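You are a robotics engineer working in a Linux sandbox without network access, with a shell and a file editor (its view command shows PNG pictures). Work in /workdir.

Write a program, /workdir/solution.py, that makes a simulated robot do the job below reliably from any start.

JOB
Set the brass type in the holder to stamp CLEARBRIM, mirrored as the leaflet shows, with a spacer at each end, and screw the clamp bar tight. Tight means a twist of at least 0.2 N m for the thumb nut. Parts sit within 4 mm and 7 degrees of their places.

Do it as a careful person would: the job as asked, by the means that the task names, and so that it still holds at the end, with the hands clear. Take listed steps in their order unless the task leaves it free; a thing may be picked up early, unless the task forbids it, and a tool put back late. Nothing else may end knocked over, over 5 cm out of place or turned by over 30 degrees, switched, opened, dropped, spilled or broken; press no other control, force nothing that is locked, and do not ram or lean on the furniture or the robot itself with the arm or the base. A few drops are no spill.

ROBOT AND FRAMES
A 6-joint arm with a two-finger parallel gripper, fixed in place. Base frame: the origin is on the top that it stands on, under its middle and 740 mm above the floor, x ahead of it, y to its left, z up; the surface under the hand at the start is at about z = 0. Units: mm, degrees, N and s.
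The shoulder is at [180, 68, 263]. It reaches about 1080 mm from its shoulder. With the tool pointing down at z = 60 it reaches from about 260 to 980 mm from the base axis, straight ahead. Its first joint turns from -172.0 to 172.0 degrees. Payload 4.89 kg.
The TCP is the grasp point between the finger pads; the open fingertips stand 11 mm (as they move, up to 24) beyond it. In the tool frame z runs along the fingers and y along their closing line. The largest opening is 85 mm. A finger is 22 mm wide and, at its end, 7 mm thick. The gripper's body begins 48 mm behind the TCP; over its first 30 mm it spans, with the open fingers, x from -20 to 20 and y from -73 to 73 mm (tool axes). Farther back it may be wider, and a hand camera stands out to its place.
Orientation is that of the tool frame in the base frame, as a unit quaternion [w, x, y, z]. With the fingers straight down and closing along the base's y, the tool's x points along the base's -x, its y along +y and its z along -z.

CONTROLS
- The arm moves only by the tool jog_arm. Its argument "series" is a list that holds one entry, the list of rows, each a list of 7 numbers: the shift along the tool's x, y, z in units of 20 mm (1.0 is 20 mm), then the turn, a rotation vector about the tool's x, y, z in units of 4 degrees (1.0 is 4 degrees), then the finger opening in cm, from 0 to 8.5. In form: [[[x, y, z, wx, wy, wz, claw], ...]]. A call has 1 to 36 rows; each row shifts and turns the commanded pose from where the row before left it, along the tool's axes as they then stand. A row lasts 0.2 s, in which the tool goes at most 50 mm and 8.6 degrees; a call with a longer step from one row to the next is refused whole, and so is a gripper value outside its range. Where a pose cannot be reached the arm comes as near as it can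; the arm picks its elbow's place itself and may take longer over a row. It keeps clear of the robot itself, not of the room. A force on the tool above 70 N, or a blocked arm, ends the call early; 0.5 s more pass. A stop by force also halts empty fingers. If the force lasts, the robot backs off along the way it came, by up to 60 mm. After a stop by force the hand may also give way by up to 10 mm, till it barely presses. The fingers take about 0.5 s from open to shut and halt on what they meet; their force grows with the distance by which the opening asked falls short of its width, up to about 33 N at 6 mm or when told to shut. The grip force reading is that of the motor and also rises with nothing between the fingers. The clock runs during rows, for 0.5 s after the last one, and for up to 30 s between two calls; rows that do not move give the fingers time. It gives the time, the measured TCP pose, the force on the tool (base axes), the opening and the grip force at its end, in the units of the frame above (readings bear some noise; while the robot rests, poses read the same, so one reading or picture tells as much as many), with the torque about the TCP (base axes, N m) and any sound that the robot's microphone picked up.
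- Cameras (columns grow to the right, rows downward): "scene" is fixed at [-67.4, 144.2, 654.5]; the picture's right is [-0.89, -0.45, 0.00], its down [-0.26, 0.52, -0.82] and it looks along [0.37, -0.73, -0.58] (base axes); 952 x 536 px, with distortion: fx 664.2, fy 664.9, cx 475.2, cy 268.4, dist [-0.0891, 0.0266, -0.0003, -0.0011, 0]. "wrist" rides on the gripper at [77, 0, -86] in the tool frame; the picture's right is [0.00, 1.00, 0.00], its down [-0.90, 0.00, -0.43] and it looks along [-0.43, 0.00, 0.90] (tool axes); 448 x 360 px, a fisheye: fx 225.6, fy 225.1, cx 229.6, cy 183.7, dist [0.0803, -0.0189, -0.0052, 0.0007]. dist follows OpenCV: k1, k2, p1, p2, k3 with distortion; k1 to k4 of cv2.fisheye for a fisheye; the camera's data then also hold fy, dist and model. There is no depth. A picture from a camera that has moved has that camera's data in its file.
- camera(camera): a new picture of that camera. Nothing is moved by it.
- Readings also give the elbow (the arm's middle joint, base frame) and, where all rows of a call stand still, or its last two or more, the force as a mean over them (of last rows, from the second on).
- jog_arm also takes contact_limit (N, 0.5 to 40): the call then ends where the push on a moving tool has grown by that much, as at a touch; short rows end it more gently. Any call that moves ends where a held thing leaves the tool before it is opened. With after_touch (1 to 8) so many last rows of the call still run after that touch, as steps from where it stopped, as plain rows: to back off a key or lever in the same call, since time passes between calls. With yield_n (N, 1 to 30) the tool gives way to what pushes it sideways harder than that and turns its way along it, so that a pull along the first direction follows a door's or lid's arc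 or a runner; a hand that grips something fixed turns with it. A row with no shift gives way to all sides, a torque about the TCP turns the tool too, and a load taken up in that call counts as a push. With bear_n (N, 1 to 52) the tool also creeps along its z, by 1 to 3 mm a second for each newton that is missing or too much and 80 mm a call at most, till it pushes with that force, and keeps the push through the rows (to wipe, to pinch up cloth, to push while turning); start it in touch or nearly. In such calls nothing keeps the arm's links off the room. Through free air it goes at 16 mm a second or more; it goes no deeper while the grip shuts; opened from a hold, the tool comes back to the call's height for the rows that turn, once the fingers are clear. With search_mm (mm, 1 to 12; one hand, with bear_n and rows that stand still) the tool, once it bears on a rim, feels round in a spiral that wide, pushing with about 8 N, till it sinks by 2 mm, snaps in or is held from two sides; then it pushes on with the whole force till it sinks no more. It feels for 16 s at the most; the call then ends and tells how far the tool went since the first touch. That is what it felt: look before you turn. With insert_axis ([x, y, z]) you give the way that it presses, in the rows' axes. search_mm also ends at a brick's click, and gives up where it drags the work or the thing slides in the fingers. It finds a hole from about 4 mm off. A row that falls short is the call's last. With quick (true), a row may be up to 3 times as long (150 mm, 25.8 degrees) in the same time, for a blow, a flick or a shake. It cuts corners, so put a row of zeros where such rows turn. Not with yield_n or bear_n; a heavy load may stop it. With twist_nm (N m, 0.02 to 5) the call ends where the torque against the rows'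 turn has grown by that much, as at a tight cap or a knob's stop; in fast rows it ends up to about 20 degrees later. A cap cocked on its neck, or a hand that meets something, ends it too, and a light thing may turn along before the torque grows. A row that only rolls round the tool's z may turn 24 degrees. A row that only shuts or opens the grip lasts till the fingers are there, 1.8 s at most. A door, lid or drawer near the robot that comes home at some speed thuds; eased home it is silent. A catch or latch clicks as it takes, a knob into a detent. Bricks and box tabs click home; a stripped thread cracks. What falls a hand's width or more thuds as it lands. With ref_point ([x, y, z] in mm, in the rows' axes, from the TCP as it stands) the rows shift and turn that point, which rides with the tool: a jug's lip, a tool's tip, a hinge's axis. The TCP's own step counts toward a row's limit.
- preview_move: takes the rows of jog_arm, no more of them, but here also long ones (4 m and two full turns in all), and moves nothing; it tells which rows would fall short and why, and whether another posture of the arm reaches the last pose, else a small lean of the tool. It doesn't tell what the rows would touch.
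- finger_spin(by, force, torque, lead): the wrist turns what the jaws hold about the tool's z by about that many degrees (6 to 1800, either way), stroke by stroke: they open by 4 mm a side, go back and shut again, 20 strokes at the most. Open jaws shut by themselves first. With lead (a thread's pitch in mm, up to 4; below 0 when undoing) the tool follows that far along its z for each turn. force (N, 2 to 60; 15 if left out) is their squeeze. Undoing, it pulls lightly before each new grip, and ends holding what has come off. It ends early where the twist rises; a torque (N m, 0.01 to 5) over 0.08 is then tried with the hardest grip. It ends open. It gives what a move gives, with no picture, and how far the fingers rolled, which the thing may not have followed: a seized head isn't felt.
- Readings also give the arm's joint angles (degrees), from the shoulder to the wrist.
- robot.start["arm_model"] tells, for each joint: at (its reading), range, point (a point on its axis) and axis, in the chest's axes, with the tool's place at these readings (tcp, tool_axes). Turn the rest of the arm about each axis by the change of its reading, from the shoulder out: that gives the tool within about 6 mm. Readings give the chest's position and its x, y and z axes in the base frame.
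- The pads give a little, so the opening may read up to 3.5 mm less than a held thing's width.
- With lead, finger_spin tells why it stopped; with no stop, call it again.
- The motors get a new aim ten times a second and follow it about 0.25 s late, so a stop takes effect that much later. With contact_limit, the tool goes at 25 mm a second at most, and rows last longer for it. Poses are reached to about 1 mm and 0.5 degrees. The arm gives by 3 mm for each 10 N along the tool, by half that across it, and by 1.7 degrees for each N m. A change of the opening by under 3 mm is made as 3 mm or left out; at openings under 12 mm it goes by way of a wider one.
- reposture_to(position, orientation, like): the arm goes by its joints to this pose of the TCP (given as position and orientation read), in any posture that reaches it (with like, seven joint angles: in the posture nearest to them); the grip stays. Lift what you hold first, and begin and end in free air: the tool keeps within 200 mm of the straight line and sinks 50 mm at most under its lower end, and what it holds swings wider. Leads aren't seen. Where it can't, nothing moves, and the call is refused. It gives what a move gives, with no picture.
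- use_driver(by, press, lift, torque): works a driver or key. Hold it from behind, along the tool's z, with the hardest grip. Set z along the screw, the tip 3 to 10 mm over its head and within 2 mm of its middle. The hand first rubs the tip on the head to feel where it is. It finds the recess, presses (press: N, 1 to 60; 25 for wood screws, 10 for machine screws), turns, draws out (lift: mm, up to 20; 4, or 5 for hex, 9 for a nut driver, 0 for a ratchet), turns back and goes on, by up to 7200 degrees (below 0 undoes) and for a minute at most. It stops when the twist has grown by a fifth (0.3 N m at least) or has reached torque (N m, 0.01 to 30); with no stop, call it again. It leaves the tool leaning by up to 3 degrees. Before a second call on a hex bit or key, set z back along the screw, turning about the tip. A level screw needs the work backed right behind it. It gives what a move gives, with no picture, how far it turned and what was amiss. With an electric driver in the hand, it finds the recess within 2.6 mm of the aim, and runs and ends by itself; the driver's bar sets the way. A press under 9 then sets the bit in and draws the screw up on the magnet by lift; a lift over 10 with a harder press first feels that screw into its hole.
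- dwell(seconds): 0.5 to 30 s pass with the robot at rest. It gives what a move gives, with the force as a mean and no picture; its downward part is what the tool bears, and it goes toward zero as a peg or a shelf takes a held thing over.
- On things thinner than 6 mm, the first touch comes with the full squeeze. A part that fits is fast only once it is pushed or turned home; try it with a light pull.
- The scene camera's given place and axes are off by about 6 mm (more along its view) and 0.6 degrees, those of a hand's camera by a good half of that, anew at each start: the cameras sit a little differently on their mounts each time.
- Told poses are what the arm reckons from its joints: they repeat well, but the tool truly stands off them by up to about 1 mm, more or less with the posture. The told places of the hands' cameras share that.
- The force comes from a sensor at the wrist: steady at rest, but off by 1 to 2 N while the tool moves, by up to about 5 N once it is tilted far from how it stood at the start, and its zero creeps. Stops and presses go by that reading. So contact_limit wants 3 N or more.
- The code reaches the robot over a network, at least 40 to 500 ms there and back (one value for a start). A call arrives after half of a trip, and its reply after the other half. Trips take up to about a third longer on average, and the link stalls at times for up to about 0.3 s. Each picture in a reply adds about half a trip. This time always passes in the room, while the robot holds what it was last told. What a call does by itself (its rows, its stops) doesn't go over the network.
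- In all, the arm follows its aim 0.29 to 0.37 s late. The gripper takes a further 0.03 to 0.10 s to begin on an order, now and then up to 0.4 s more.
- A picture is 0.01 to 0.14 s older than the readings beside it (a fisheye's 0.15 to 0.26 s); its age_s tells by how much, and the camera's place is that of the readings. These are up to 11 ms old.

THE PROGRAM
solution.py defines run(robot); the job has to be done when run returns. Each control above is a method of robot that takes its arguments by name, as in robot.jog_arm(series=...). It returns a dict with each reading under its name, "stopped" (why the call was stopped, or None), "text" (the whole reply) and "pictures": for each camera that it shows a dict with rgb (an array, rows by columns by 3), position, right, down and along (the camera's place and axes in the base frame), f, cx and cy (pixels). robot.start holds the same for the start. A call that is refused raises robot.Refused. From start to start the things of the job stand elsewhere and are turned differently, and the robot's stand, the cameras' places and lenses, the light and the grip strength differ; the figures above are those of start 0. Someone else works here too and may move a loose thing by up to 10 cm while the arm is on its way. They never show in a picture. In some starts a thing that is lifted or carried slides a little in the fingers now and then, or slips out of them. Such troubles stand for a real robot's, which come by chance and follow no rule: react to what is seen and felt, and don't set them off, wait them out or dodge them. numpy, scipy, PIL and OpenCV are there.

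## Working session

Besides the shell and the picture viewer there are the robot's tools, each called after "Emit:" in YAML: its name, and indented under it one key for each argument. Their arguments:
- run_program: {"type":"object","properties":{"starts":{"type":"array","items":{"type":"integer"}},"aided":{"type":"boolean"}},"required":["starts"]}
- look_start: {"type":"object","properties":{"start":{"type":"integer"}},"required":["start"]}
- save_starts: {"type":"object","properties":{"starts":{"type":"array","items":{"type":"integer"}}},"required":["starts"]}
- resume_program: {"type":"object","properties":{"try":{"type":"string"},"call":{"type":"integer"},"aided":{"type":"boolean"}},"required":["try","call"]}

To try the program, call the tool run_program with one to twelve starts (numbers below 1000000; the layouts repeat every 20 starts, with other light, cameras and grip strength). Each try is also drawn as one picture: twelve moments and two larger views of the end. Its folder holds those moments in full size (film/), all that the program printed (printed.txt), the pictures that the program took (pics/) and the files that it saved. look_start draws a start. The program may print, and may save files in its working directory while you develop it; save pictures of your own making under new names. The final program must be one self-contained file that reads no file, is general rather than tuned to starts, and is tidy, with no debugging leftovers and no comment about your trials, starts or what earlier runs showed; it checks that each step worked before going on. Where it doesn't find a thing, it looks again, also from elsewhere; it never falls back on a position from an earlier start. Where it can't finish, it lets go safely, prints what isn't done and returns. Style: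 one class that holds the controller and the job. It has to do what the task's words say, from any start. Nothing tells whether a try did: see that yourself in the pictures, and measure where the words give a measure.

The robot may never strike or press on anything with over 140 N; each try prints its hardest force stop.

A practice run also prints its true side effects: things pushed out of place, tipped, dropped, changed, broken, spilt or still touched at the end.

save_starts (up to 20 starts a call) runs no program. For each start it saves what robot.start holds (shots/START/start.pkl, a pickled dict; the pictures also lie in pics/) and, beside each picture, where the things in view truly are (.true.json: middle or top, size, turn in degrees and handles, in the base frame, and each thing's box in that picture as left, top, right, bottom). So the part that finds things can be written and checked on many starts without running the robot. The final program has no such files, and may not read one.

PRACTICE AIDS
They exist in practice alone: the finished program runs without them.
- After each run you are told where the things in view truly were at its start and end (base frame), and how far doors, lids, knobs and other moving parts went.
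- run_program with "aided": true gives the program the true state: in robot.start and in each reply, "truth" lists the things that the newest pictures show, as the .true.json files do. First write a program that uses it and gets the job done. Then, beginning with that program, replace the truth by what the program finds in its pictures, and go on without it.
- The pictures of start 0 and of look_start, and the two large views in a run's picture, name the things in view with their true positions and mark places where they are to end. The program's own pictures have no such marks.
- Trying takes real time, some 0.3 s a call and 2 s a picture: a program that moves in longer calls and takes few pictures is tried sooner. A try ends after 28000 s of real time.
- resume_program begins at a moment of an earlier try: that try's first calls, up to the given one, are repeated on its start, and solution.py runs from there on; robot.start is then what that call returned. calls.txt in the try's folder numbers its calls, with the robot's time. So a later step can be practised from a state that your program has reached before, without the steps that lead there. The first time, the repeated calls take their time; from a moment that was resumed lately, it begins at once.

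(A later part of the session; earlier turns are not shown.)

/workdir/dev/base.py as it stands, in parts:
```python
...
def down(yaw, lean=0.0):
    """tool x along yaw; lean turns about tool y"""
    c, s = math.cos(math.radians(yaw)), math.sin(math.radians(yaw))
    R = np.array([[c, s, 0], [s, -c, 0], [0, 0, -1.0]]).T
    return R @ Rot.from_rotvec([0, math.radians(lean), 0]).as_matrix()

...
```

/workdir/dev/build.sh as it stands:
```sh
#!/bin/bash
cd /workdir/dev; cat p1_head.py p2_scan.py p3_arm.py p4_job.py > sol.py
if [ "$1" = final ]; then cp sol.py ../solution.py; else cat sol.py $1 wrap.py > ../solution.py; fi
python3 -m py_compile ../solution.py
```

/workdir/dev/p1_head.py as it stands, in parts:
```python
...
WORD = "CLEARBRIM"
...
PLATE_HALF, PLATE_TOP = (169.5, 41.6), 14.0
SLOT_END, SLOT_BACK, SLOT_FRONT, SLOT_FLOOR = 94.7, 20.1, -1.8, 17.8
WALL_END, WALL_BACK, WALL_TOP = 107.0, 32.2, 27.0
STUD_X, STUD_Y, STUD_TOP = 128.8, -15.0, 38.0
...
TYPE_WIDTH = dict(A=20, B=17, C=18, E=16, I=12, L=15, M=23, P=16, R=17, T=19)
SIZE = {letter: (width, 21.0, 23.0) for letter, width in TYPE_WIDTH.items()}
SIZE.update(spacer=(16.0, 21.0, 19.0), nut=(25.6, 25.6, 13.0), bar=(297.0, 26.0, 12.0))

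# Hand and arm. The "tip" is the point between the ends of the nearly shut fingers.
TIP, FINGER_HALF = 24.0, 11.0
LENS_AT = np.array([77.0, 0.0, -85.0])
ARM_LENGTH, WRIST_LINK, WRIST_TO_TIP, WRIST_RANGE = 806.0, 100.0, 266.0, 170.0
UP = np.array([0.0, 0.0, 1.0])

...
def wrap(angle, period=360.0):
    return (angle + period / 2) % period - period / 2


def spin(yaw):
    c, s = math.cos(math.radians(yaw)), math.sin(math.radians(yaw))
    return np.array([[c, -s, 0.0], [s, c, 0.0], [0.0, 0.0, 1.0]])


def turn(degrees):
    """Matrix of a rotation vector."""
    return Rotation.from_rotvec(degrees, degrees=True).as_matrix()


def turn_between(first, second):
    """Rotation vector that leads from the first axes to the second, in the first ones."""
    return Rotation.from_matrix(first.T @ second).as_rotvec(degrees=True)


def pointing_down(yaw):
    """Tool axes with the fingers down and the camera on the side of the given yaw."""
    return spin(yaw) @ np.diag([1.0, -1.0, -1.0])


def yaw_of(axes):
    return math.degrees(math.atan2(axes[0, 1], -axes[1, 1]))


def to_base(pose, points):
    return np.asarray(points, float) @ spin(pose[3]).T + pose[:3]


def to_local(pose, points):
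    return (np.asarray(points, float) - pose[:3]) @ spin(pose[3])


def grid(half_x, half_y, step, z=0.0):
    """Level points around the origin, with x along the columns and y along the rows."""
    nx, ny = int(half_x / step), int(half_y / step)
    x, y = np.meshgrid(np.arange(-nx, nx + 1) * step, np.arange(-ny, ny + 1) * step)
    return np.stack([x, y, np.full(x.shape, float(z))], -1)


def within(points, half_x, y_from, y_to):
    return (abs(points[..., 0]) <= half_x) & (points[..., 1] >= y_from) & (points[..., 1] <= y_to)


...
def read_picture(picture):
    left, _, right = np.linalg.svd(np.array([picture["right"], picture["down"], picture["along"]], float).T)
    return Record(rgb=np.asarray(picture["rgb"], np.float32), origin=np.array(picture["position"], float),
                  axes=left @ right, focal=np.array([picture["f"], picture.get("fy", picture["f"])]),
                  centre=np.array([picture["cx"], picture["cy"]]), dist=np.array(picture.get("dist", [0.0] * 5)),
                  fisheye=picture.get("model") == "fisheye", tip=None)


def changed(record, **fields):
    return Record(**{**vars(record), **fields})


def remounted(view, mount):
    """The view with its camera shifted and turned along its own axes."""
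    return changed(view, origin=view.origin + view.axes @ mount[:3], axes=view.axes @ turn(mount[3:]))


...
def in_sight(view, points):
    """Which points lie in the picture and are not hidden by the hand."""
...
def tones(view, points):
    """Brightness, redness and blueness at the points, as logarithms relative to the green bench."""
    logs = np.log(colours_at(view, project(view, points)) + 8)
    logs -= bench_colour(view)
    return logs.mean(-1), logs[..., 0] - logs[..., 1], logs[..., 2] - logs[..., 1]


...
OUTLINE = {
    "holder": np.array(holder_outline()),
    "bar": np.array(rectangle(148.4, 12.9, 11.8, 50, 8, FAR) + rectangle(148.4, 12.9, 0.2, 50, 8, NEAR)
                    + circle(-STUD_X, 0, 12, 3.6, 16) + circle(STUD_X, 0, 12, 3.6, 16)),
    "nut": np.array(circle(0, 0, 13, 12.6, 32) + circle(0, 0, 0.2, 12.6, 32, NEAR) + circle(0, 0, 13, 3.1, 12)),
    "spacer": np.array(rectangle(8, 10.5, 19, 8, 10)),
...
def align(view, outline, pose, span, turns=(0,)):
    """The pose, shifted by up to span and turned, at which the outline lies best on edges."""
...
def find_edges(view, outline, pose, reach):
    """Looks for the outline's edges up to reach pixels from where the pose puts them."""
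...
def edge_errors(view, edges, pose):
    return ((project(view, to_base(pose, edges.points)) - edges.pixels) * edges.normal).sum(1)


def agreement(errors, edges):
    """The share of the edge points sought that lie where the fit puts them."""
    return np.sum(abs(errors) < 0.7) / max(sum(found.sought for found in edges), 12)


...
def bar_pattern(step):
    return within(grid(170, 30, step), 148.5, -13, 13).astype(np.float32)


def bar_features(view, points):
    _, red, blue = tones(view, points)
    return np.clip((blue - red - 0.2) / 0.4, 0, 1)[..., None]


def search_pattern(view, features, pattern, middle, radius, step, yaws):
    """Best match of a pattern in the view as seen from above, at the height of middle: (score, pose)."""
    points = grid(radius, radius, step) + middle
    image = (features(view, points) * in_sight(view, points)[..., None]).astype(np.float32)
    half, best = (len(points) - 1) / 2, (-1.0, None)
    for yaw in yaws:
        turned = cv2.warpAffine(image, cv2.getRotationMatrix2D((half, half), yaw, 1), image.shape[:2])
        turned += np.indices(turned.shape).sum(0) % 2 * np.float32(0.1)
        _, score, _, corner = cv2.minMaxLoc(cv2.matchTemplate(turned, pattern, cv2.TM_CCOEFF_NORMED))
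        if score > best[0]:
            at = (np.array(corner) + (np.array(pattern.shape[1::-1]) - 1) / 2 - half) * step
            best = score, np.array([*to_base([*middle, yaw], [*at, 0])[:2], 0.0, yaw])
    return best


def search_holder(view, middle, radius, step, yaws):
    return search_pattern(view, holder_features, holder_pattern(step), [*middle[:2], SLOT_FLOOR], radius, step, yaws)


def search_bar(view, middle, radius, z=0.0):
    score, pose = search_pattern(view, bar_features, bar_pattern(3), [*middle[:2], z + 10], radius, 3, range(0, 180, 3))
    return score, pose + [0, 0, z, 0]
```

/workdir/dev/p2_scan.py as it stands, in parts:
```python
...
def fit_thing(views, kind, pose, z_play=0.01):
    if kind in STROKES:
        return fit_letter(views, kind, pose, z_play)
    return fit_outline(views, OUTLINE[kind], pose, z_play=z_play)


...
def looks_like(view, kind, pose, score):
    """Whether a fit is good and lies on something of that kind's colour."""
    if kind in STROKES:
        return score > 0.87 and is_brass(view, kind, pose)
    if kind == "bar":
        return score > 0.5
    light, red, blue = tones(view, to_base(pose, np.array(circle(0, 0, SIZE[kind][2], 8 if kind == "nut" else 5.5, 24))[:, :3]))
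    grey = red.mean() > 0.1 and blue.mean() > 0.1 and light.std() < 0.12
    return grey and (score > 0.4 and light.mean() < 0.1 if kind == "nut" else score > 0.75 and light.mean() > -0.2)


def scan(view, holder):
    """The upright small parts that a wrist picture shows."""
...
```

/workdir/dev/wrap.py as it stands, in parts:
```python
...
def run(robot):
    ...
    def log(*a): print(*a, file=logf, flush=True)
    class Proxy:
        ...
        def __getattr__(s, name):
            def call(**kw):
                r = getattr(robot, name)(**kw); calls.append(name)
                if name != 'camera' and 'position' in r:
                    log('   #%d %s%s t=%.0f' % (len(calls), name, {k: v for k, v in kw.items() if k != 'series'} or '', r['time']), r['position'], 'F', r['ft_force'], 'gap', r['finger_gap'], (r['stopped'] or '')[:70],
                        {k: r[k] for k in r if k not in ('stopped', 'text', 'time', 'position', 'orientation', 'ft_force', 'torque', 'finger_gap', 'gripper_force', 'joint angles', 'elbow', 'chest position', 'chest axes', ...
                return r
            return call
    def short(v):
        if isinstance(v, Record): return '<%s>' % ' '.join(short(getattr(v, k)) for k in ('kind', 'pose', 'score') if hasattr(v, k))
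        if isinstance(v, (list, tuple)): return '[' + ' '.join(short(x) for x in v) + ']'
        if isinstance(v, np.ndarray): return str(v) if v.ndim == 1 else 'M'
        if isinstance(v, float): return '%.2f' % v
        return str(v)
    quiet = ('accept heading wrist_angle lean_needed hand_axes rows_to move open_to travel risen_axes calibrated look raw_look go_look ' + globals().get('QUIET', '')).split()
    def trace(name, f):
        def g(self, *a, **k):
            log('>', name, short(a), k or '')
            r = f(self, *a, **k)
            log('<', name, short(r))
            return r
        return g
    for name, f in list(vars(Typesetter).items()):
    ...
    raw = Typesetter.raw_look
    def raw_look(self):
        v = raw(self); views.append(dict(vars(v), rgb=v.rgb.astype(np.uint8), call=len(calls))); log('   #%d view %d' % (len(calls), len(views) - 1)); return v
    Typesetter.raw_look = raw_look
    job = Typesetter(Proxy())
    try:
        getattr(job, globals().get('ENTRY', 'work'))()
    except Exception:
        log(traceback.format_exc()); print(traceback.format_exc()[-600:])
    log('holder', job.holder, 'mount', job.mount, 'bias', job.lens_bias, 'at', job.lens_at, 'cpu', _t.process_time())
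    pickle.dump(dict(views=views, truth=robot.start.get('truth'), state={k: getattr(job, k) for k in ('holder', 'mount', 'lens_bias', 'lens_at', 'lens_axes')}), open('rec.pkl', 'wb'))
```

View /workdir/dev/z.png

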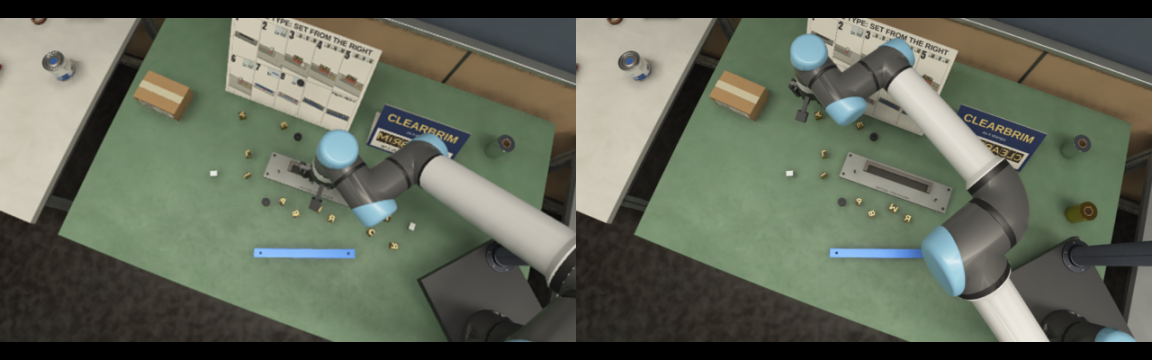

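```bash
cd /workdir/dev; python3 - <<'E'
s=open('p1_head.py').read()
s=s.replace('''ARM_LENGTH, WRIST_LINK, WRIST_TO_TIP, WRIST_RANGE = 806.0, 100.0, 266.0, 170.0
''','''WRIST_RANGE = 168.0
HOVER, CARRY = 55.0, 46.0
''')
s=s.replace('''SIZE.update(spacer=(16.0, 21.0, 19.0), nut=(25.6, 25.6, 13.0), bar=(297.0, 26.0, 12.0))
''','''SIZE.update(spacer=(16.0, 21.0, 19.0), nut=(25.6, 25.6, 13.0), bar=(297.0, 26.0, 12.0))
SYMMETRY = dict.fromkeys(TYPE_WIDTH, 360) | dict(I=180, spacer=180, bar=180, nut=15)
CARD_SLOPE = 0.43
''')
open('p1_head.py','w').write(s)
s=open('p2_scan.py').read()
s=s.replace('return score > 0.87 and is_brass','return score > (0.94 if kind == "L" else 0.88) and is_brass').replace('score > 0.4 and light.mean() < 0.1','score > 0.55 and light.mean() < 0.1')
s+='''

def is_bench(view, points):
    _, red, blue = tones(view, points)
    return np.maximum(red, blue) < 0.1


def card_front(view, holder):
    """For each 5 mm along the holder, how far behind it the view shows the foot of a standing card."""
    local = grid(500, 110, 5) + [0, 180, 0]
    points = to_base(holder, local)
    covered = (~is_bench(view, points) & in_sight(view, points)).astype(np.uint8)
    covered = cv2.morphologyEx(covered, cv2.MORPH_OPEN, np.ones((9, 15)), borderValue=0)
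    return np.where(covered, local[..., 1] - 5, 300).min(0)


def hand_points(gap):
    """Points on the outside of the hand, from the tip in the tool's axes."""
    rings = [(11.5, gap / 2 + out, 0) for out in (-0.5, 3, 6.7)] + [(11.5, gap / 2 + out, -6) for out in (10, 14.5)]
    rings += [(14, gap / 2 + 26, -38), (20, 52, -55), (20, 68, -75), (45, 45, -150)]
    points = [[x, side * y, z] for half, y, z in rings for x in np.linspace(-half, half, 9) for side in (-1, 1)]
    return np.array(points + [[97, y, -98] for y in (-22, 22)])
'''
open('p2_scan.py','w').write(s)
E
cat > p3_arm.py <<'E'


class Typesetter:
    """Drives the arm and does the job."""

    def __init__(self, robot):
        self.robot = robot
        self.accept(robot.start)
        self.aim, self.aim_axes, self.gap = self.tip, self.axes, min(robot.start["finger_gap"], 85.0)
        model = robot.start["arm_model"]
        self.hub = np.array(robot.start["chest position"]) + model["point"][0]
        self.arm_offset = float(np.dot(np.subtract(model["tcp"], model["point"][0]), model["axis"][1]))
        self.lens_axes = self.axes.T @ read_picture(robot.start["pictures"]["wrist"]).axes
        self.lens_at, self.lens_bias, self.mount = LENS_AT, np.zeros(3), np.zeros(6)
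        self.holder = None
        self.cards = np.full(201, 300.0)
        self.things = []
        self.held = None

    # ------------------------------------------------------------ motion

    def accept(self, reply):
        w, x, y, z = reply["orientation"]
        self.reply = reply
        self.axes = Rotation.from_quat([x, y, z, w]).as_matrix()
        self.tip = np.array(reply["position"], float) + TIP * self.axes[:, 2]
        return reply

    def heading(self, tip):
        """Direction of the arm's plane for this tip."""
        x, y = tip[:2] - self.hub[:2]
        return math.degrees(math.atan2(y, x) - math.asin(self.arm_offset / max(math.hypot(x, y), 200)))

    def wrist_angle(self, tip, yaw):
        return wrap(self.heading(tip) - yaw + 180)

    def hand_axes(self, tip, yaw, lean=0.0):
        """Axes nearest to this yaw that the wrist allows, with the wrist leaning towards the middle of the bench."""
        wrist = self.wrist_angle(tip, yaw)
        axes = pointing_down(yaw + wrist - np.clip(wrist, -WRIST_RANGE, WRIST_RANGE))
        if not lean:
            return axes
        about = np.cross(UP, to_base(self.holder, [0, -150, 0]) - tip)
        return turn(lean * about / (np.linalg.norm(about) + 1e-6)) @ axes

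    def rows(self, start, end, stride, sweep=8.0):
        """Rows along a straight line between two (tip, axes); the hand turns the way that the wrist allows."""
        (origin, first), (tip, axes) = start, end
        swing = wrap(self.heading(tip) - self.heading(origin))
        swing -= self.wrist_angle(tip, yaw_of(axes)) - self.wrist_angle(origin, yaw_of(first))
        tilt = turn_between(first, spin(-swing) @ axes)
        count = math.ceil(max(np.linalg.norm(tip - origin) / stride, (abs(swing) + np.linalg.norm(tilt)) / sweep, 1))
        frames = [spin(swing * i / count) @ first @ turn(tilt * i / count) for i in range(count + 1)]
        places = [origin + (tip - origin) * i / count - TIP * frames[i][:, 2] for i in range(count + 1)]
        return [[*((places[i + 1] - places[i]) @ frames[i] / 20).tolist(),
                 *(turn_between(frames[i], frames[i + 1]) / 4).tolist(), self.gap / 10] for i in range(count)]

    def reaches(self, tips, axes):
        """Whether the arm can go from where it is through these tips."""
        poses = [(self.aim, self.aim_axes), *((np.array(tip, float), axes) for tip in tips)]
        rows = [row for start, end in zip(poses, poses[1:]) for row in self.rows(start, end, 80, 25)]
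        return "short by" not in self.robot.preview_move(series=[rows])["text"]

    def move(self, tip, axes=None, stride=40.0, touch=None):
        """Moves the tip; with touch, only till it meets that force. Tells whether it was stopped."""
        tip, axes = np.array(tip, float), self.aim_axes if axes is None else axes
        rows = self.rows((self.aim, self.aim_axes), (tip, axes), stride)
        options = {} if touch is None else {"contact_limit": touch}
        for first in range(0, len(rows), 36):
            stopped = self.accept(self.robot.jog_arm(series=[rows[first:first + 36]], **options))["stopped"]
            if stopped or "short by" in self.reply["text"]:
                break
        far = np.linalg.norm(tip - self.aim) > 30
        trust = 1.0 if stopped or np.linalg.norm(self.tip - tip) > 3 else 0.4 if far else 0.0
        self.aim = tip + trust * (self.tip - tip)
        self.aim_axes = axes @ turn(trust * turn_between(axes, self.axes))
        if self.held and self.reply["finger_gap"] < 8:
            raise RuntimeError(f"the {self.held.kind} slipped out of the fingers")
        return bool(stopped)

    def shift(self, step, stride=40.0, touch=None):
        """Moves the tip by a step along the holder's axes."""
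        return self.move(self.aim + spin(self.holder[3]) @ step, None, stride, touch)

    def open_to(self, gap):
        self.gap = float(gap)
        self.move(self.aim)
        return self.reply["finger_gap"]

    def travel(self, tip, axes, stride=40.0, level=HOVER):
        """Goes up, across and down. The hand never swings round near the cards behind the holder."""
        tip = np.array(tip, float)
        level = max(level, tip[2])
        stops = [([*self.aim[:2], level], self.aim_axes)] if self.aim[2] < level - 4 else []
        if self.holder is not None and np.linalg.norm(turn_between(self.aim_axes, axes)) > 20:
            for end, facing in ((self.aim, self.aim_axes), (tip, axes)):
                x, y, _ = to_local(self.holder, end)
                if y > 30:
                    stops.append(([*to_base(self.holder, [np.clip(x, -230, 230), 10, 0])[:2], level], facing))
        stops += [([*tip[:2], level], axes)] + [(tip, axes)] * (level - tip[2] > 0.5)
        for stop, facing in stops:
            if self.move(stop, facing, stride):
                raise RuntimeError("the arm met something on its way")

    def touch_down(self, height, play=2.5):
        """Lowers the tip till it meets what should stop it at this height; gives how much higher that was."""
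        if self.aim[2] < height + 3.5 or not self.move([*self.aim[:2], height + 3], stride=3, touch=5):
            if not self.move([*self.aim[:2], height - play], stride=0.6, touch=3):
                return -math.inf
        return self.tip[2] - height

    # ------------------------------------------------------------ looking

    def raw_look(self):
        view = read_picture(self.robot.camera(camera="wrist")["pictures"]["wrist"])
        return changed(view, gap=self.reply["finger_gap"], told_tip=self.tip, told_axes=self.axes)

    def calibrated(self, view, mount=None):
        origin, tool = view.origin - self.lens_bias, view.axes @ self.lens_axes.T
        view = changed(view, origin=origin, tool=tool, tip=origin + tool @ (TIP * UP - self.lens_at))
        return remounted(view, self.mount if mount is None else mount)

    def look(self):
        return self.calibrated(self.raw_look())

    def go_look(self, x, y, height, side):
        """Takes the camera over a place in the holder's frame, on the given side of the tip."""
        yaw = self.holder[3] + side
        tip = to_base(self.holder, [x, y, height]) - LENS_AT[0] * spin(yaw)[:, 0]
        choices = [self.hand_axes(tip, yaw, lean) for lean in (0, 7, 14)]
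        self.travel(tip, next((axes for axes in choices[:-1] if self.reaches([tip], axes)), choices[-1]))

    def find_holder(self):
        """Finds the holder roughly from afar and confirms it with the wrist camera."""
        high = max(self.aim[2], 300.0)
        self.move([*self.aim[:2], high])
        self.open_to(40)
        scene = read_picture(self.robot.start["pictures"]["scene"])
        middle = scene.origin - scene.axes[:, 2] * scene.origin[2] / scene.axes[2, 2]
        for swing in (0, 30, -30, 15):
            if swing:
                out = middle[:2] - self.hub[:2]
                aside = spin(swing) @ np.array([*out * 480 / np.linalg.norm(out), 0]) + [*self.hub[:2], high]
                self.travel(aside, pointing_down(self.heading(aside) + 180))
                scene = read_picture(self.robot.camera(camera="scene")["pictures"]["scene"])
            score, pose = max((search_holder(view, middle, 700, 4, range(0, 360, 4)) for view in (scene, self.look())),
                              key=lambda found: found[0])
            if score < 0.62:
                continue
            over = to_base(pose, [0, 20, high])
            self.travel(over, self.hand_axes(over, pose[3] - 90))
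            score, pose = search_holder(self.look(), pose, 260, 2, pose[3] + np.array([*range(-6, 7), *range(174, 187)]))
            if score > 0.7:
                self.holder = pose
                return
        raise RuntimeError("the holder was not found")

    def calibrate(self):
        """Finds the holder's exact pose together with how the wrist camera sits on its mount."""
        shots = []
        for station in ((0, -10, 130, -90), (-125, -25, HOVER, -90), (125, -25, HOVER, -90),
                        (125, 25, HOVER, 90), (-125, 25, HOVER, 90), (0, 10, 130, 90)):
            self.go_look(*station)
            shots.append(self.raw_look())
        self.fit_lens(shots)
        self.fit_mount(shots)
        self.open_to(14)
        over = to_base(self.holder, [0, -24, HOVER])
        self.travel(over, self.hand_axes(over, self.holder[3] + 90))
        higher = self.touch_down(self.holder[2] + PLATE_TOP, 4)
        self.move(over)
        self.open_to(40)
        self.holder[2] += higher if abs(higher) < 3 else 0
        if self.fit_mount(shots) < 0.6:
            raise RuntimeError("the holder's edges were not made out")
        for shot in shots:
            self.notice(self.calibrated(shot))

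    def fit_lens(self, shots):
        """The told camera place is the told hand's plus a fixed part and a bias in the base frame."""
        self.lens_axes = Rotation.from_matrix([shot.told_axes.T @ shot.axes for shot in shots]).mean().as_matrix()
        terms = [np.hstack([shot.axes @ self.lens_axes.T, np.eye(3)]) for shot in shots]
        offsets = [shot.origin - shot.told_tip + TIP * shot.told_axes[:, 2] - term[:, :3] @ LENS_AT
                   for shot, term in zip(shots, terms)]
        both = np.linalg.lstsq(np.vstack([*terms, 0.1 * np.eye(6)]), np.concatenate([*offsets, np.zeros(6)]))[0]
        self.lens_at, self.lens_bias = LENS_AT + both[:3], both[3:]

    def fit_mount(self, shots):
        outline = OUTLINE["holder"]
        poses = [align(self.calibrated(shot), outline, self.holder, 16, (-1, 0, 1)) for shot in shots]
        for reach in (5, 5, 4, 2.5, 1.5):
            edges = [find_edges(self.calibrated(shot), outline, pose, reach) for shot, pose in zip(shots, poses)]

            def errors(values):
                pose = np.array([*values[:2], self.holder[2], values[2]])
                misses = [edge_errors(self.calibrated(shot, values[3:]), found, pose) for shot, found in zip(shots, edges)]
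                return np.concatenate([*misses, values[3:] * np.repeat([0.1, 1.0], 3)])

            result = least_squares(errors, [*self.holder[[0, 1, 3]], *self.mount], loss="cauchy", f_scale=0.25 * reach)
            self.holder[[0, 1, 3]], self.mount = result.x[:3], result.x[3:]
            poses = [self.holder] * len(shots)
        return agreement(result.fun[:-6], edges)

    # ------------------------------------------------------------ what lies where

    def card_at(self, x):
        return self.cards[np.clip(np.rint(np.asarray(x) / 5).astype(int) + 100, 0, 200)]

    def notice(self, view):
        """Takes what a view shows into the list of things."""
        self.cards = np.minimum(self.cards, card_front(view, self.holder))
        for thing in self.things[:]:
            top = to_base(thing.pose, grid(3, 3, 3, SIZE[thing.kind][2] - 2))
            if thing.kind != "bar" and in_sight(view, top).all() and is_bench(view, top).mean() > 0.5:
                self.things.remove(thing)
        for thing in scan(view, self.holder):
            x, y, _ = to_local(self.holder, thing.pose[:3])
            if y < self.card_at(x) + 5:
                self.things = [old for old in self.things if old.kind == "bar" or math.dist(old.pose[:2], thing.pose[:2]) > 11]
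                self.things.append(changed(thing, view=view))

    def tops(self, points, without=None):
        """The height of what stands at the points."""
        local = to_local(self.holder, points)
        x, y = local[..., 0], local[..., 1]
        top = np.maximum.reduce([
            (PLATE_TOP + 0.7) * within(local, PLATE_HALF[0], -PLATE_HALF[1], PLATE_HALF[1]),
            WALL_TOP * within(local, WALL_END, SLOT_FRONT, WALL_BACK),
            STUD_TOP * (np.hypot(abs(x) - STUD_X, y - STUD_Y) < 4.5),
            (y - self.card_at(x)) / CARD_SLOPE]) + self.holder[2]
        for thing in self.things:
            width, depth, height = SIZE[thing.kind]
            local = to_local(thing.pose, points)
            if thing is not without:
                inside = within(local, width / 2, -depth / 2, depth / 2)
                inside &= thing.kind != "nut" or np.hypot(local[..., 0], local[..., 1]) < width / 2
                top = np.where(inside, np.maximum(top, thing.pose[2] + height), top)
        return top
E
cat > p4_job.py <<'E'

    def loose(self, kind):
        return [thing for thing in self.things if thing.kind == kind and not any(self.fills(thing, place) for place in self.places)]

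    def fills(self, thing, place):
        """Whether the thing sits in this place."""
        turned = abs(wrap(thing.pose[3] - place.pose[3], SYMMETRY[place.kind])) * (place.kind != "nut")
        return thing.kind == place.kind and math.dist(thing.pose[:3], place.pose[:3]) < 2.6 and turned < 4

    def survey(self, kind=None, near=(0, 0)):
        """Looks over the bench, nearest first, till a loose thing of this kind shows."""
        stations = [(0, 30, -90), (317, 20, 0), (317, -200, 0), (0, -250, -90), (0, -110, -90), (-317, -200, 180), (-317, 20, 180)]
        if kind:
            stations += [(x, y, -90) for x in (-200, 200) for y in (30, -110, -300)]
            stations.sort(key=lambda station: math.dist(station[:2], near[:2]))
        self.open_to(40)
        for x, y, side in stations:
            self.go_look(x, y, 130, side)
            self.notice(self.look())
            if kind and self.loose(kind):
                return

    def find_bar(self):
        """Searches for the bar from high up and fits its outline from nearer."""
        self.things = [thing for thing in self.things if thing.kind != "bar"]
        self.open_to(40)
        for x, y in ((0, -130), (130, -220), (-130, -60), (-130, -220), (130, -60)):
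            self.go_look(x, y, 280, -90)
            view = self.look()
            score, pose = search_bar(view, self.holder)
            if score > 0.5:
                self.go_look(*to_local(self.holder, pose[:3])[:2] - [0, 50], 150, -90)
                view = self.look()
                pose, score = fit_thing([view], "bar", align(view, OUTLINE["bar"], pose, 12, range(-3, 4)))
                if score > 0.5:
                    self.things.append(Record(kind="bar", pose=pose, score=score, view=view))
                    return

    def find(self, kind, near):
        if not self.loose(kind):
            self.find_bar() if kind == "bar" else self.survey(kind, to_local(self.holder, near))
        if not self.loose(kind):
            raise RuntimeError(f"no loose {kind} was found")
        return min(self.loose(kind), key=lambda thing: math.dist(thing.pose[:2], near[:2]))

    # ------------------------------------------------------------ taking and putting down

    @staticmethod
    def grip_styles(kind):
        """The hand's turn against the thing, the tip's shift along the hand's x, and whether that suits the thing's place.

        A type goes in with the fingers' edge just short of its right side, where its neighbour will be.
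        """
        if kind == "bar":
            return [(turned, -shift, True) for turned in (0, 180) for shift in (28, 40, 14, 0)]
        if kind == "nut":
            return [(0, 0, True), (180, 0, True), (0, 5, False), (0, -5, False)]
        flush = SIZE[kind][0] / 2 - FINGER_HALF - 1
        spare = [(turned, shift, False) for turned in (0, 90, 180, 270) for shift in (0, 6, -6)]
        return [(0, flush, True), (180, -flush, True), *spare]

    def choose_grip(self, thing, goal):
        """The best grip that is clear of all around and within reach; one that suits the goal where there is one."""
        kind, grips = thing.kind, []
        width, depth, height = SIZE[kind]
        usual, highest = dict(bar=(7.0, 7.5), nut=(4.0, 5.0), spacer=(11.5, 13.0)).get(kind, (11.5, 16.0))
        for (order, (turned, shift, suits)), extra, lean in itertools.product(
                enumerate(self.grip_styles(kind)), range(0, 360, SYMMETRY[kind]), (0, 4, 8, 13)):
            pose, span = thing.pose + [0, 0, 0, extra], width if turned % 180 else depth
            yaw = pose[3] + turned
            foot = pose[:3] + shift * spin(yaw)[:, 0]
            if abs(self.wrist_angle(foot, yaw)) > WRIST_RANGE:
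                continue
            axes = self.hand_axes(foot, yaw, lean)
            points = foot + hand_points(span + 7) @ axes.T
            needed = np.max(self.tops(points, thing) + 0.8 - points[:, 2])
            suits = (suits and not lean and needed <= highest and goal is not None
                     and abs(self.wrist_angle(goal, goal[3] + turned)) < WRIST_RANGE - 6)
            rise = max(needed, usual if suits else min(usual, 8.0))
            swing = abs(self.wrist_angle(foot, yaw) - self.wrist_angle(self.aim, yaw_of(self.aim_axes)))
            cost = 20 * (not suits) + lean + 0.5 * rise + 0.1 * order + swing / 100 + 30 * abs(axes[2, 1])
            if rise <= height - 3:
                grips.append((cost, Record(kind=kind, pose=pose, turned=turned, tip=foot + rise * UP, axes=axes,
                                           span=span, suits=suits)))
        for _, grip in sorted(grips, key=lambda entry: entry[0]):
            above = [*grip.tip[:2], max(HOVER, CARRY + grip.tip[2] - grip.pose[2]) + 3]
            if self.reaches([above, grip.tip - 2 * UP], grip.axes):
                return grip
        raise RuntimeError(f"the {kind} cannot be gripped where it lies")

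    def look_at(self, thing):
        """Looks from where the hand is, and forgets the thing unless it is seen again."""
        view = self.look()
        self.notice(view)
        if thing.kind == "bar":
            pose, score = fit_thing([view], "bar", align(view, OUTLINE["bar"], thing.pose, 4))
            if score > 0.5:
                self.things.append(Record(kind="bar", pose=pose, score=score, view=view))
        self.things = [other for other in self.things if other is not thing]

    def take(self, kind, goal, near=None):
        """Picks up a loose thing of this kind; without a goal any grip will do."""
        near = goal if near is None else near
        for _ in range(10):
            thing = self.find(kind, near[:3])
            near, grip = thing.pose, self.choose_grip(thing, goal)
            above = np.array([*grip.tip[:2], max(HOVER, thing.pose[2] + 40)])
            if math.dist(thing.view.tip, above) > 6 or np.linalg.norm(turn_between(thing.view.tool, grip.axes)) > 8:
                self.open_to(40)
                self.travel(above, grip.axes)
                self.look_at(thing)
                continue
            self.grasp(thing, grip, above)
            if grip.suits or goal is None:
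                return
            near = self.put_aside()
        raise RuntimeError(f"the {kind} was not picked up")

    def grasp(self, thing, grip, above):
        self.gap = grip.span + 7
        self.move(above, grip.axes)
        thing.view = changed(thing.view, tip=np.zeros(3))
        if self.move(grip.tip, stride=4, touch=4) or math.dist(self.tip, grip.tip) > 2:
            raise RuntimeError(f"the fingers did not get round the {thing.kind}")
        if abs(self.open_to(0) - grip.span + 0.7) > 2.5:
            raise RuntimeError(f"the fingers did not close squarely on the {thing.kind}")
        self.things.remove(thing)
        view = self.look()
        pose = np.array([*grip.pose[:3], yaw_of(view.tool) - grip.turned])
        pose, score = fit_thing([view], grip.kind, pose)
        square = np.array([*pose[:3], yaw_of(view.tool) - grip.turned])
        self.held = changed(grip, view=view, pose=pose, score=score, hold=to_local(square, view.tip))
        self.move(self.aim + 6 * UP, stride=3)

    def slid(self):
        """Whether the thing in the hand no longer sits as it was gripped."""
        held = self.held
        pose, score = fit_thing([changed(held.view, rgb=self.look().rgb)], held.kind, held.pose)
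        turned = abs(pose[3] - held.pose[3]) * (held.kind != "nut")
        self.last = (pose - held.pose, score, held.score)
        return math.dist(pose[:2], held.pose[:2]) > 1.0 or turned > 4 or score < 0.75 * held.score

    def carry(self, pose):
        """Takes the thing in the hand to above this pose; gives the height of the tip with the thing set down there."""
        tip = to_base(pose, self.held.hold)
        level = CARRY + self.holder[2] + self.held.hold[2]
        axes = self.hand_axes(tip, pose[3] + self.held.turned)
        if self.held.kind == "bar" and np.linalg.norm(turn_between(self.aim_axes, axes)) > 15:
            for facing in (self.aim_axes, axes):
                self.travel([*to_base(self.holder, [0, -130, 0])[:2], level], facing, 25, level)
        self.travel([*tip[:2], level], axes, 25, level)
        return tip[2]

    def release(self, pose):
        held, self.held = self.held, None
        self.open_to(held.span + 6)
        self.things.append(Record(kind=held.kind, pose=np.array(pose), score=0.0, view=changed(held.view, tip=np.zeros(3))))
        self.move([*self.aim[:2], max(HOVER, self.aim[2] + 25)], stride=15)
        self.open_to(40)

    def put_aside(self):
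        """Sets the thing in the hand down on a free spot in front of the holder."""
        width, depth, _ = SIZE[self.held.kind]
        spots = [np.array([*to_base(self.holder, [x, y, 0]), self.holder[3]]) for x in range(-160, 161, 40) for y in range(-100, -281, -30)]
        around = grid(width / 2 + 24, depth / 2 + 36, 5)
        spot = min(spots, key=lambda pose: 1000 * np.mean(self.tops(to_base(pose, around)) > self.holder[2] + 1) * len(spots)
                   + math.dist(pose[:2], self.aim[:2]))
        self.touch_down(self.carry(spot), 5)
        self.release(spot)
        return spot

    # ------------------------------------------------------------ the job

    def list_places(self):
        """The places in the leaflet's order: the row from the right, then the bar and the two nuts."""
        places, edge = [], SLOT_END
        for kind in ("spacer", *WORD, "spacer"):
            places.append((kind, [edge - SIZE[kind][0] / 2, SLOT_BACK - SIZE[kind][1] / 2, SLOT_FLOOR]))
            edge -= SIZE[kind][0]
        places.append(("bar", [0, STUD_Y, PLATE_TOP]))
        places += [("nut", [side * STUD_X, STUD_Y, PLATE_TOP + SIZE["bar"][2]]) for side in (1, -1)]
        self.places = [Record(kind=kind, pose=np.array([*to_base(self.holder, at), self.holder[3]])) for kind, at in places]

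    def beside(self, place, step):
        return np.array([*to_base(place.pose, step), place.pose[3]])

    def set_piece(self, place):
        """Stands a type or spacer in the slot and slides it against the back wall and its neighbour."""
        last = place is self.places[len(WORD) + 1]
        self.take(place.kind, place.pose)
        floor = self.carry(self.beside(place, [-4, -1.5, 0]))
        if self.slid():
            raise RuntimeError(f"the {place.kind} slid in the fingers")
        if last:
            if self.move([*self.aim[:2], floor + WALL_TOP - SLOT_FLOOR + 2.5], stride=3, touch=4):
                raise RuntimeError("something stands over the end of the slot")
            if not self.shift([7, 0, 0], 0.5, 3):
                raise RuntimeError("the last letter was not felt")
            self.shift([-1.0, 0, 0])
        if abs(self.touch_down(floor)) > 2:
            raise RuntimeError(f"the {place.kind} did not reach the slot's floor")
        self.shift([0, 0, 0.5])
        self.shift([0, 4, 0], 0.4, 3)
        self.shift([3 if last else 7.5, 0, 0], 0.4, 3)
        self.shift([0, 0, -0.4])
        self.release(place.pose)
        self.look_at(self.things[-1])

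    def set_bar(self, place):
        self.take("bar", place.pose)
        floor = self.carry(place.pose)
        if self.slid():
            raise RuntimeError("the bar slid in the fingers")
        self.touch_down(self.holder[2] + 43.5, 1.5)
        self.release(place.pose)
        self.look_at(self.things[-1])

    def set_nut(self, place):
        self.take("nut", place.pose)
        floor = self.carry(place.pose)
        if self.slid():
            raise RuntimeError("the nut slid in the fingers")
        self.touch_down(floor + 11, 4)
        self.look()

    def work(self):
        self.find_holder()
        self.calibrate()
        self.list_places()
        self.survey()
        self.find_bar()
        for place in self.places[:-3]:
            self.set_piece(place)
        self.set_bar(self.places[-3])
        self.set_nut(self.places[-2])


def run(robot):
    Typesetter(robot).work()
E
python3 - <<'E'
s=open('/workdir/dev/p1_head.py').read()
i=s.index('def bar_features'); j=s.index('def search_pattern')
s=s[:i]+s[i:j].replace("def bar_features(view, points):","def bar_features(view, points):")+s[j:]
i=s.index('def search_bar')
s=s[:i]+'''def search_bar(view, holder):
    def before_cards(view, points):
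        return bar_features(view, points) * (to_local(holder, points)[..., 1:2] < 120)

    middle = to_base(holder, [0, -120, 10])
    score, pose = search_pattern(view, before_cards, bar_pattern(3), middle, 400, 3, range(0, 180, 3))
    return score, pose + holder[2] * np.array([0, 0, 1, 0])
'''
open('/workdir/dev/p1_head.py','w').write(s)
s=open('/workdir/dev/wrap.py').read()
s=s.replace("rows_to move open_to","rows reaches shift move open_to").replace("go_look '","card_at tops loose fills beside accept notice fit_lens '")
s=s.replace("            log('<', name, short(r))","            log('<', name, short(r), short(self.last) if name == 'slid' else short([t for t in self.things if t.view.tip is not None and t.view.told_tip is self.tip]) if name == 'look_at' else '')")
s=s.replace("for k in ('kind', 'pose', 'score')","for k in ('kind', 'pose', 'score', 'turned', 'tip', 'suits')")
s=s.replace("if name != 'camera' and 'position' in r:","if name == 'preview_move': log('   #%d preview' % len(calls), r['text'][:60])\n                elif name != 'camera' and 'position' in r:")
s=s.replace("('holder', 'mount', 'lens_bias', 'lens_at', 'lens_axes')}","('holder', 'mount', 'lens_bias', 'lens_at', 'lens_axes', 'cards')}")
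open('/workdir/dev/wrap.py','w').write(s)
E
./build.sh
```

```text
(no output)
```

Emit:
run_program:
  starts: [6,8]

```text
start 6: the program ran to its end; ended at 3 s after 3 calls; force stops 0; side effects: none; picture: runs/012_start6/film.png
truly, at the start (base frame, mm): end spacer middle [544.0, -749.0, 10.0], turned 68.0 degrees; letter c type middle [191.0, -385.0, 12.0], turned -80.0 degrees; letter l type middle [423.0, -761.0, 12.0], turned -16.0 degrees; letter e type middle [284.0, -800.0, 12.0], turned -93.0 degrees; letter a type middle [389.0, -888.0, 12.0], turned -98.0 degrees; letter r type middle [281.0, -473.0, 12.0], turned 131.0 degrees; letter b type middle [371.0, -531.0, 12.0], turned -92.0 degrees; letter r type middle [149.0, -320.0, 12.0], turned 54.0 degrees; letter i type middle [453.0, -701.0, 12.0], turned -83.0 degrees; letter m type middle [304.0, -518.0, 12.0], turned -57.0 degrees; end spacer middle [72.0, -347.0, 10.0], turned -49.0 degrees; clamp bar middle [397.0, -415.0, 6.0], turned -26.0 degrees; thumb nut middle [259.0, -749.0, 7.0], turned -19.0 degrees; thumb nut middle [436.0, -603.0, 7.0], turned -11.0 degrees; letter p type middle [390.0, -581.0, 12.0], turned 131.0 degrees
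truly, at the end (base frame, mm): end spacer middle [544.0, -749.0, 10.0], turned 68.0 degrees; letter c type middle [191.0, -385.0, 12.0], turned -80.0 degrees; letter l type middle [423.0, -761.0, 12.0], turned -16.0 degrees; letter e type middle [284.0, -800.0, 12.0], turned -93.0 degrees; letter a type middle [389.0, -888.0, 12.0], turned -98.0 degrees; letter r type middle [281.0, -473.0, 12.0], turned 131.0 degrees; letter b type middle [371.0, -531.0, 12.0], turned -92.0 degrees; letter r type middle [149.0, -320.0, 12.0], turned 54.0 degrees; letter i type middle [453.0, -701.0, 12.0], turned -83.0 degrees; letter m type middle [304.0, -518.0, 12.0], turned -57.0 degrees; end spacer middle [72.0, -347.0, 10.0], turned -49.0 degrees; clamp bar middle [397.0, -415.0, 6.0], turned -26.0 degrees; thumb nut middle [259.0, -749.0, 7.0], turned -19.0 degrees; thumb nut middle [436.0, -603.0, 7.0], turned -11.0 degrees; letter p type middle [390.0, -581.0, 12.0], turned 131.0 degrees
elf, *a, **k)
  File "solution.py", line 1012, in work
    self.find_holder()
    ~~~~~~~~~~~~~~~~^^
  File "solution.py", line 1054, in g
    r = f(self, *a, **k)
  File "solution.py", line 698, in find_holder
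    self.travel(over, self.hand_axes(over, pose[3] - 90))
    ~~~~~~~~~~~^^^^^^^^^^^^^^^^^^^^^^^^^^^^^^^^^^^^^^^^^^
  File "solution.py", line 647, in travel
    stops += [([*tip[:2], level], axes)] + [(tip, axes)] * (level - tip[2] > 0.5)
                                           ~~~~~~~~~~~~~~^~~~~~~~~~~~~~~~~~~~~~~~
TypeError: can't multiply sequence by non-int of type 'numpy.bool'

start 8: the program ran to its end; ended at 4 s after 3 calls; force stops 0; side effects: none; picture: runs/012_start8/film.png
truly, at the start (base frame, mm): end spacer middle [822.0, -134.0, 10.0], turned 178.0 degrees; letter c type middle [435.0, -162.0, 12.0], turned 69.0 degrees; letter l type middle [787.0, -211.0, 12.0], turned 127.0 degrees; letter e type middle [782.0, -128.0, 12.0], turned -48.0 degrees; letter a type middle [784.0, -284.0, 12.0], turned 30.0 degrees; letter r type middle [613.0, -120.0, 12.0], turned -177.0 degrees; letter b type middle [640.0, -166.0, 12.0], turned 3.0 degrees; letter r type middle [553.0, -292.0, 12.0], turned -119.0 degrees; letter i type middle [865.0, -195.0, 12.0], turned 0.0 degrees; letter m type middle [572.0, -151.0, 12.0], turned 158.0 degrees; end spacer middle [300.0, -57.0, 10.0], turned 4.0 degrees; clamp bar middle [557.0, -21.0, 6.0], turned 8.0 degrees; thumb nut middle [271.0, -324.0, 7.0], turned 39.0 degrees; thumb nut middle [939.0, -161.0, 7.0], turned -130.0 degrees
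truly, at the end (base frame, mm): end spacer middle [822.0, -134.0, 10.0], turned 178.0 degrees; letter c type middle [435.0, -162.0, 12.0], turned 69.0 degrees; letter l type middle [787.0, -211.0, 12.0], turned 127.0 degrees; letter e type middle [782.0, -128.0, 12.0], turned -48.0 degrees; letter a type middle [784.0, -284.0, 12.0], turned 30.0 degrees; letter r type middle [613.0, -120.0, 12.0], turned -177.0 degrees; letter b type middle [640.0, -166.0, 12.0], turned 3.0 degrees; letter r type middle [553.0, -292.0, 12.0], turned -119.0 degrees; letter i type middle [865.0, -195.0, 12.0], turned 0.0 degrees; letter m type middle [572.0, -151.0, 12.0], turned 158.0 degrees; end spacer middle [300.0, -57.0, 10.0], turned 4.0 degrees; clamp bar middle [557.0, -21.0, 6.0], turned 8.0 degrees; thumb nut middle [271.0, -324.0, 7.0], turned 39.0 degrees; thumb nut middle [939.0, -161.0, 7.0], turned -130.0 degrees
elf, *a, **k)
  File "solution.py", line 1012, in work
    self.find_holder()
    ~~~~~~~~~~~~~~~~^^
  File "solution.py", line 1054, in g
    r = f(self, *a, **k)
  File "solution.py", line 698, in find_holder
    self.travel(over, self.hand_axes(over, pose[3] - 90))
    ~~~~~~~~~~~^^^^^^^^^^^^^^^^^^^^^^^^^^^^^^^^^^^^^^^^^^
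  File "solution.py", line 647, in travel
    stops += [([*tip[:2], level], axes)] + [(tip, axes)] * (level - tip[2] > 0.5)
                                           ~~~~~~~~~~~~~~^~~~~~~~~~~~~~~~~~~~~~~~
TypeError: can't multiply sequence by non-int of type 'numpy.bool'
```

```bash
cd /workdir/dev; python3 - <<'E'
s=open('p3_arm.py').read()
s=s.replace("        stops += [([*tip[:2], level], axes)] + [(tip, axes)] * (level - tip[2] > 0.5)\n","        stops += [([*tip[:2], level], axes)] + ([(tip, axes)] if level - tip[2] > 0.5 else [])\n")
open('p3_arm.py','w').write(s)
s=open('wrap.py').read()
s=s.replace("print(traceback.format_exc()[-600:])","print(traceback.format_exc()[-200:])")
open('wrap.py','w').write(s)
E
./build.sh; python3 -m pyflakes sol.py 2>&1 | head
cat > lg.sh <<'E'
#!/bin/bash
# lg.sh run [pattern]
grep -v '^   #' /workdir/runs/$1/log.txt | grep -v '^> \(find\|choose\|slid\|look_at\|grasp\|carry\|release\|touch\|fit_m\|take\)' | grep -v '^< \(find \|grasp\|carry\|release\|take\|set_\)' | cut -c1-${2:-170}
E
chmod +x lg.sh
```

```text
python3.13: No module named pyflakes
```

Emit:
run_program:
  starts: [8]

```text
start 8: the program ran to its end; ended at 263 s after 449 calls; force stops 0; side effects: ft quad1 is still touched; picture: runs/013_start8/film.png
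truly, at the start (base frame, mm): end spacer middle [822.0, -134.0, 10.0], turned 178.0 degrees; letter c type middle [435.0, -162.0, 12.0], turned 69.0 degrees; letter l type middle [787.0, -211.0, 12.0], turned 127.0 degrees; letter e type middle [782.0, -128.0, 12.0], turned -48.0 degrees; letter a type middle [784.0, -284.0, 12.0], turned 30.0 degrees; letter r type middle [613.0, -120.0, 12.0], turned -177.0 degrees; letter b type middle [640.0, -166.0, 12.0], turned 3.0 degrees; letter r type middle [553.0, -292.0, 12.0], turned -119.0 degrees; letter i type middle [865.0, -195.0, 12.0], turned 0.0 degrees; letter m type middle [572.0, -151.0, 12.0], turned 158.0 degrees; end spacer middle [300.0, -57.0, 10.0], turned 4.0 degrees; clamp bar middle [557.0, -21.0, 6.0], turned 8.0 degrees; thumb nut middle [271.0, -324.0, 7.0], turned 39.0 degrees; thumb nut middle [939.0, -161.0, 7.0], turned -130.0 degrees
truly, at the end (base frame, mm): end spacer middle [822.0, -134.0, 10.0], turned 178.0 degrees; letter c type middle [435.0, -162.0, 12.0], turned 69.0 degrees; letter l type middle [787.0, -211.0, 12.0], turned 127.0 degrees; letter e type middle [782.0, -128.0, 12.0], turned -48.0 degrees; letter a type middle [784.0, -284.0, 12.0], turned 30.0 degrees; letter r type middle [613.0, -120.0, 12.0], turned -177.0 degrees; letter b type middle [640.0, -166.0, 12.0], turned 3.0 degrees; letter r type middle [553.0, -292.0, 12.0], turned -119.0 degrees; letter i type middle [865.0, -195.0, 12.0], turned 0.0 degrees; letter m type middle [572.0, -151.0, 12.0], turned 158.0 degrees; end spacer middle [300.0, -57.0, 10.0], turned 4.0 degrees; clamp bar middle [557.0, -21.0, 6.0], turned 8.0 degrees; thumb nut middle [271.0, -324.0, 7.0], turned 39.0 degrees; thumb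 nut middle [939.0, -161.0, 7.0], turned -130.0 degrees; letter t type middle [375.0, -195.0, 12.0], turned -180.0 degrees; foil roll middle [40.0, -325.0, 40.0], turned -180.0 degrees
e "solution.py", line 912, in grasp
    self.things.remove(thing)
    ~~~~~~~~~~~~~~~~~~^^^^^^^
ValueError: The truth value of an array with more than one element is ambiguous. Use a.any() or a.all()
```

```bash
cd /workdir; dev/lg.sh 013_start8 | head -120
```

```text
> work [] 
< find_holder None 
> calibrate [] 
> go_look [0 -10 130 -90] 
< go_look None 
> go_look [-125 -25 55.00 -90] 
< go_look None 
> go_look [125 -25 55.00 -90] 
< go_look None 
> go_look [125 25 55.00 90] 
< go_look None 
> go_look [-125 25 55.00 90] 
< go_look None 
> go_look [0 10 130 90] 
< go_look None 
< fit_mount 0.98 
< touch_down 0.30 
< fit_mount 0.98 
< calibrate None 
> list_places [] 
< list_places None 
> survey [] 
> go_look [0 30 130 -90] 
< go_look None 
> go_look [317 20 130 0] 
< go_look None 
> go_look [317 -200 130 0] 
< go_look None 
> go_look [0 -250 130 -90] 
< go_look None 
> go_look [0 -110 130 -90] 
< go_look None 
> go_look [-317 -200 130 180] 
< go_look None 
> go_look [-317 20 130 180] 
< go_look None 
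< survey None 
> go_look [0 -130 280 -90] 
< go_look None 
> go_look [44.65 -260.12 150 -90] 
< go_look None 
< find_bar None 
> set_piece [<spacer [ 513.52 -240.75   18.1   180.  ]>] 
< choose_grip <spacer [ 299.69  -57.12    0.3  -175.92] 180 [303.68 -56.83   8.3 ] False> 
< look_at None [<spacer [300.1  -57.2    0.3    4.45] 1.00>]
< choose_grip <spacer [300.1  -57.2    0.3    4.45] 0 [296.11 -57.51   8.3 ] False> 
< look_at None [<spacer [299.86 -57.27   0.3    4.36] 1.00>]
< choose_grip <spacer [299.86 -57.27   0.3  184.36] 180 [303.85 -56.97   8.3 ] False> 
< look_at None [<spacer [300.   -57.5    0.3    5.07] 1.00>]
< choose_grip <spacer [300.   -57.5    0.3    5.07] 0 [296.01 -57.85   8.3 ] False> 
< look_at None [<spacer [299.8  -57.35   0.3    4.56] 1.00>]
< choose_grip <spacer [299.8  -57.35   0.3  184.56] 180 [303.79 -57.03   8.3 ] False> 
< look_at None [<spacer [300.08 -57.52   0.3    5.02] 1.00>]
< choose_grip <spacer [300.08 -57.52   0.3    5.02] 0 [296.1  -57.87   8.3 ] False> 
< look_at None [<spacer [300.11 -57.51   0.3    4.63] 1.00>]
< choose_grip <spacer [300.11 -57.51   0.3    4.63] 0 [296.12 -57.83   8.3 ] False> 
Traceback (most recent call last):
  File "solution.py", line 1066, in run
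    getattr(job, globals().get('ENTRY', 'work'))()
    ~~~~~~~~~~~~~~~~~~~~~~~~~~~~~~~~~~~~~~~~~~~~^^
  File "solution.py", line 1054, in g
    r = f(self, *a, **k)
  File "solution.py", line 1018, in work
    self.set_piece(place)
    ~~~~~~~~~~~~~~^^^^^^^
  File "solution.py", line 1054, in g
    r = f(self, *a, **k)
  File "solution.py", line 975, in set_piece
    self.take(place.kind, place.pose)
    ~~~~~~~~~^^^^^^^^^^^^^^^^^^^^^^^^
  File "solution.py", line 1054, in g
    r = f(self, *a, **k)
  File "solution.py", line 898, in take
    self.grasp(thing, grip, above)
    ~~~~~~~~~~^^^^^^^^^^^^^^^^^^^^
  File "solution.py", line 1054, in g
    r = f(self, *a, **k)
  File "solution.py", line 912, in grasp
    self.things.remove(thing)
    ~~~~~~~~~~~~~~~~~~^^^^^^^
ValueError: The truth value of an array with more than one element is ambiguous. Use a.any() or a.all()

holder [ 600.22 -231.15    0.3   180.  ] mount [-1.11 -2.75 -3.74 -0.25 -0.05  0.08] bias [ 1.81 -0.44  0.08] at [ 76.86  -0.11 -84.82] cpu 34.79010892
```

```bash
cd /workdir; grep -n "preview" runs/013_start8/log.txt | cut -c1-100 | sed -n '1,3p;16,40p'; cat > dev/x1.py <<'E'

ENTRY='probe'
def probe(self):
    self.open_to(40)
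    out=open('map.txt','w')
    for tip in ([350,-57,50],[304,-57,50],[304,-57,9],[296,-57,9],[280,-57,9],[280,-57,30]):
      for yaw in (0,90,180,270):
        tip=np.array(tip,float); rows=self.rows((self.aim,self.aim_axes),(tip,self.hand_axes(tip,yaw)),40,25)
        r=self.robot.preview_move(series=[rows[:36]])
        print(tip,yaw,{k:v for k,v in r.items() if k!='text'} if yaw==0 else r['text'],file=out)
    out.close()
Typesetter.probe=probe
E
dev/build.sh x1.py
```

```text
11:   #6 preview every row is in reach
16:   #9 preview every row is in reach
21:   #12 preview every row is in reach
117:   #65 preview would fall short: row 4, 5 (row 4: the arm would meet the ro
118:   #66 preview would fall short: row 4, 5 (row 4: the arm would meet the ro
119:   #67 preview would fall short: row 4, 5 (row 4: the arm would meet the ro
120:   #68 preview would fall short: row 4, 5 (row 4: the arm would meet the ro
121:   #69 preview would fall short: row 4, 5 (row 4: the arm would meet the ro
122:   #70 preview would fall short: row 4, 5 (row 4: the arm would meet the ro
123:   #71 preview would fall short: row 4, 5 (row 4: the arm would meet the ro
124:   #72 preview would fall short: row 4, 5 (row 4: the arm would meet the ro
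125:   #73 preview would fall short: row 4, 5 (row 4: the arm would meet the ro
126:   #74 preview would fall short: row 4, 5 (row 4: the arm would meet the ro
127:   #75 preview would fall short: row 4, 5 (row 4: the arm would meet the ro
128:   #76 preview would fall short: row 4, 5 (row 4: the arm would meet the ro
129:   #77 preview would fall short: row 4, 5 (row 4: the arm would meet the ro
130:   #78 preview would fall short: row 4, 5 (row 4: the arm would meet the ro
131:   #79 preview would fall short: row 4, 5 (row 4: the arm would meet the ro
132:   #80 preview would fall short: row 4, 5 (row 4: the arm would meet the ro
133:   #81 preview would fall short: row 4, 5 (row 4: the arm would meet the ro
134:   #82 preview would fall short: row 4, 5 (row 4: the arm would meet the ro
135:   #83 preview would fall short: row 4, 5 (row 4: the arm would meet the ro
136:   #84 preview would fall short: row 4, 5 (row 4: the arm would meet the ro
137:   #85 preview would fall short: row 4, 5 (row 4: the arm would meet the ro
138:   #86 preview would fall short: row 4, 5 (row 4: the arm would meet the ro
139:   #87 preview would fall short: row 8, 9 (row 8: the arm would meet the ro
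140:   #88 preview would fall short: row 8, 9 (row 8: the arm would meet the ro
141:   #89 preview would fall short: row 8, 9 (row 8: the arm would meet the ro
```

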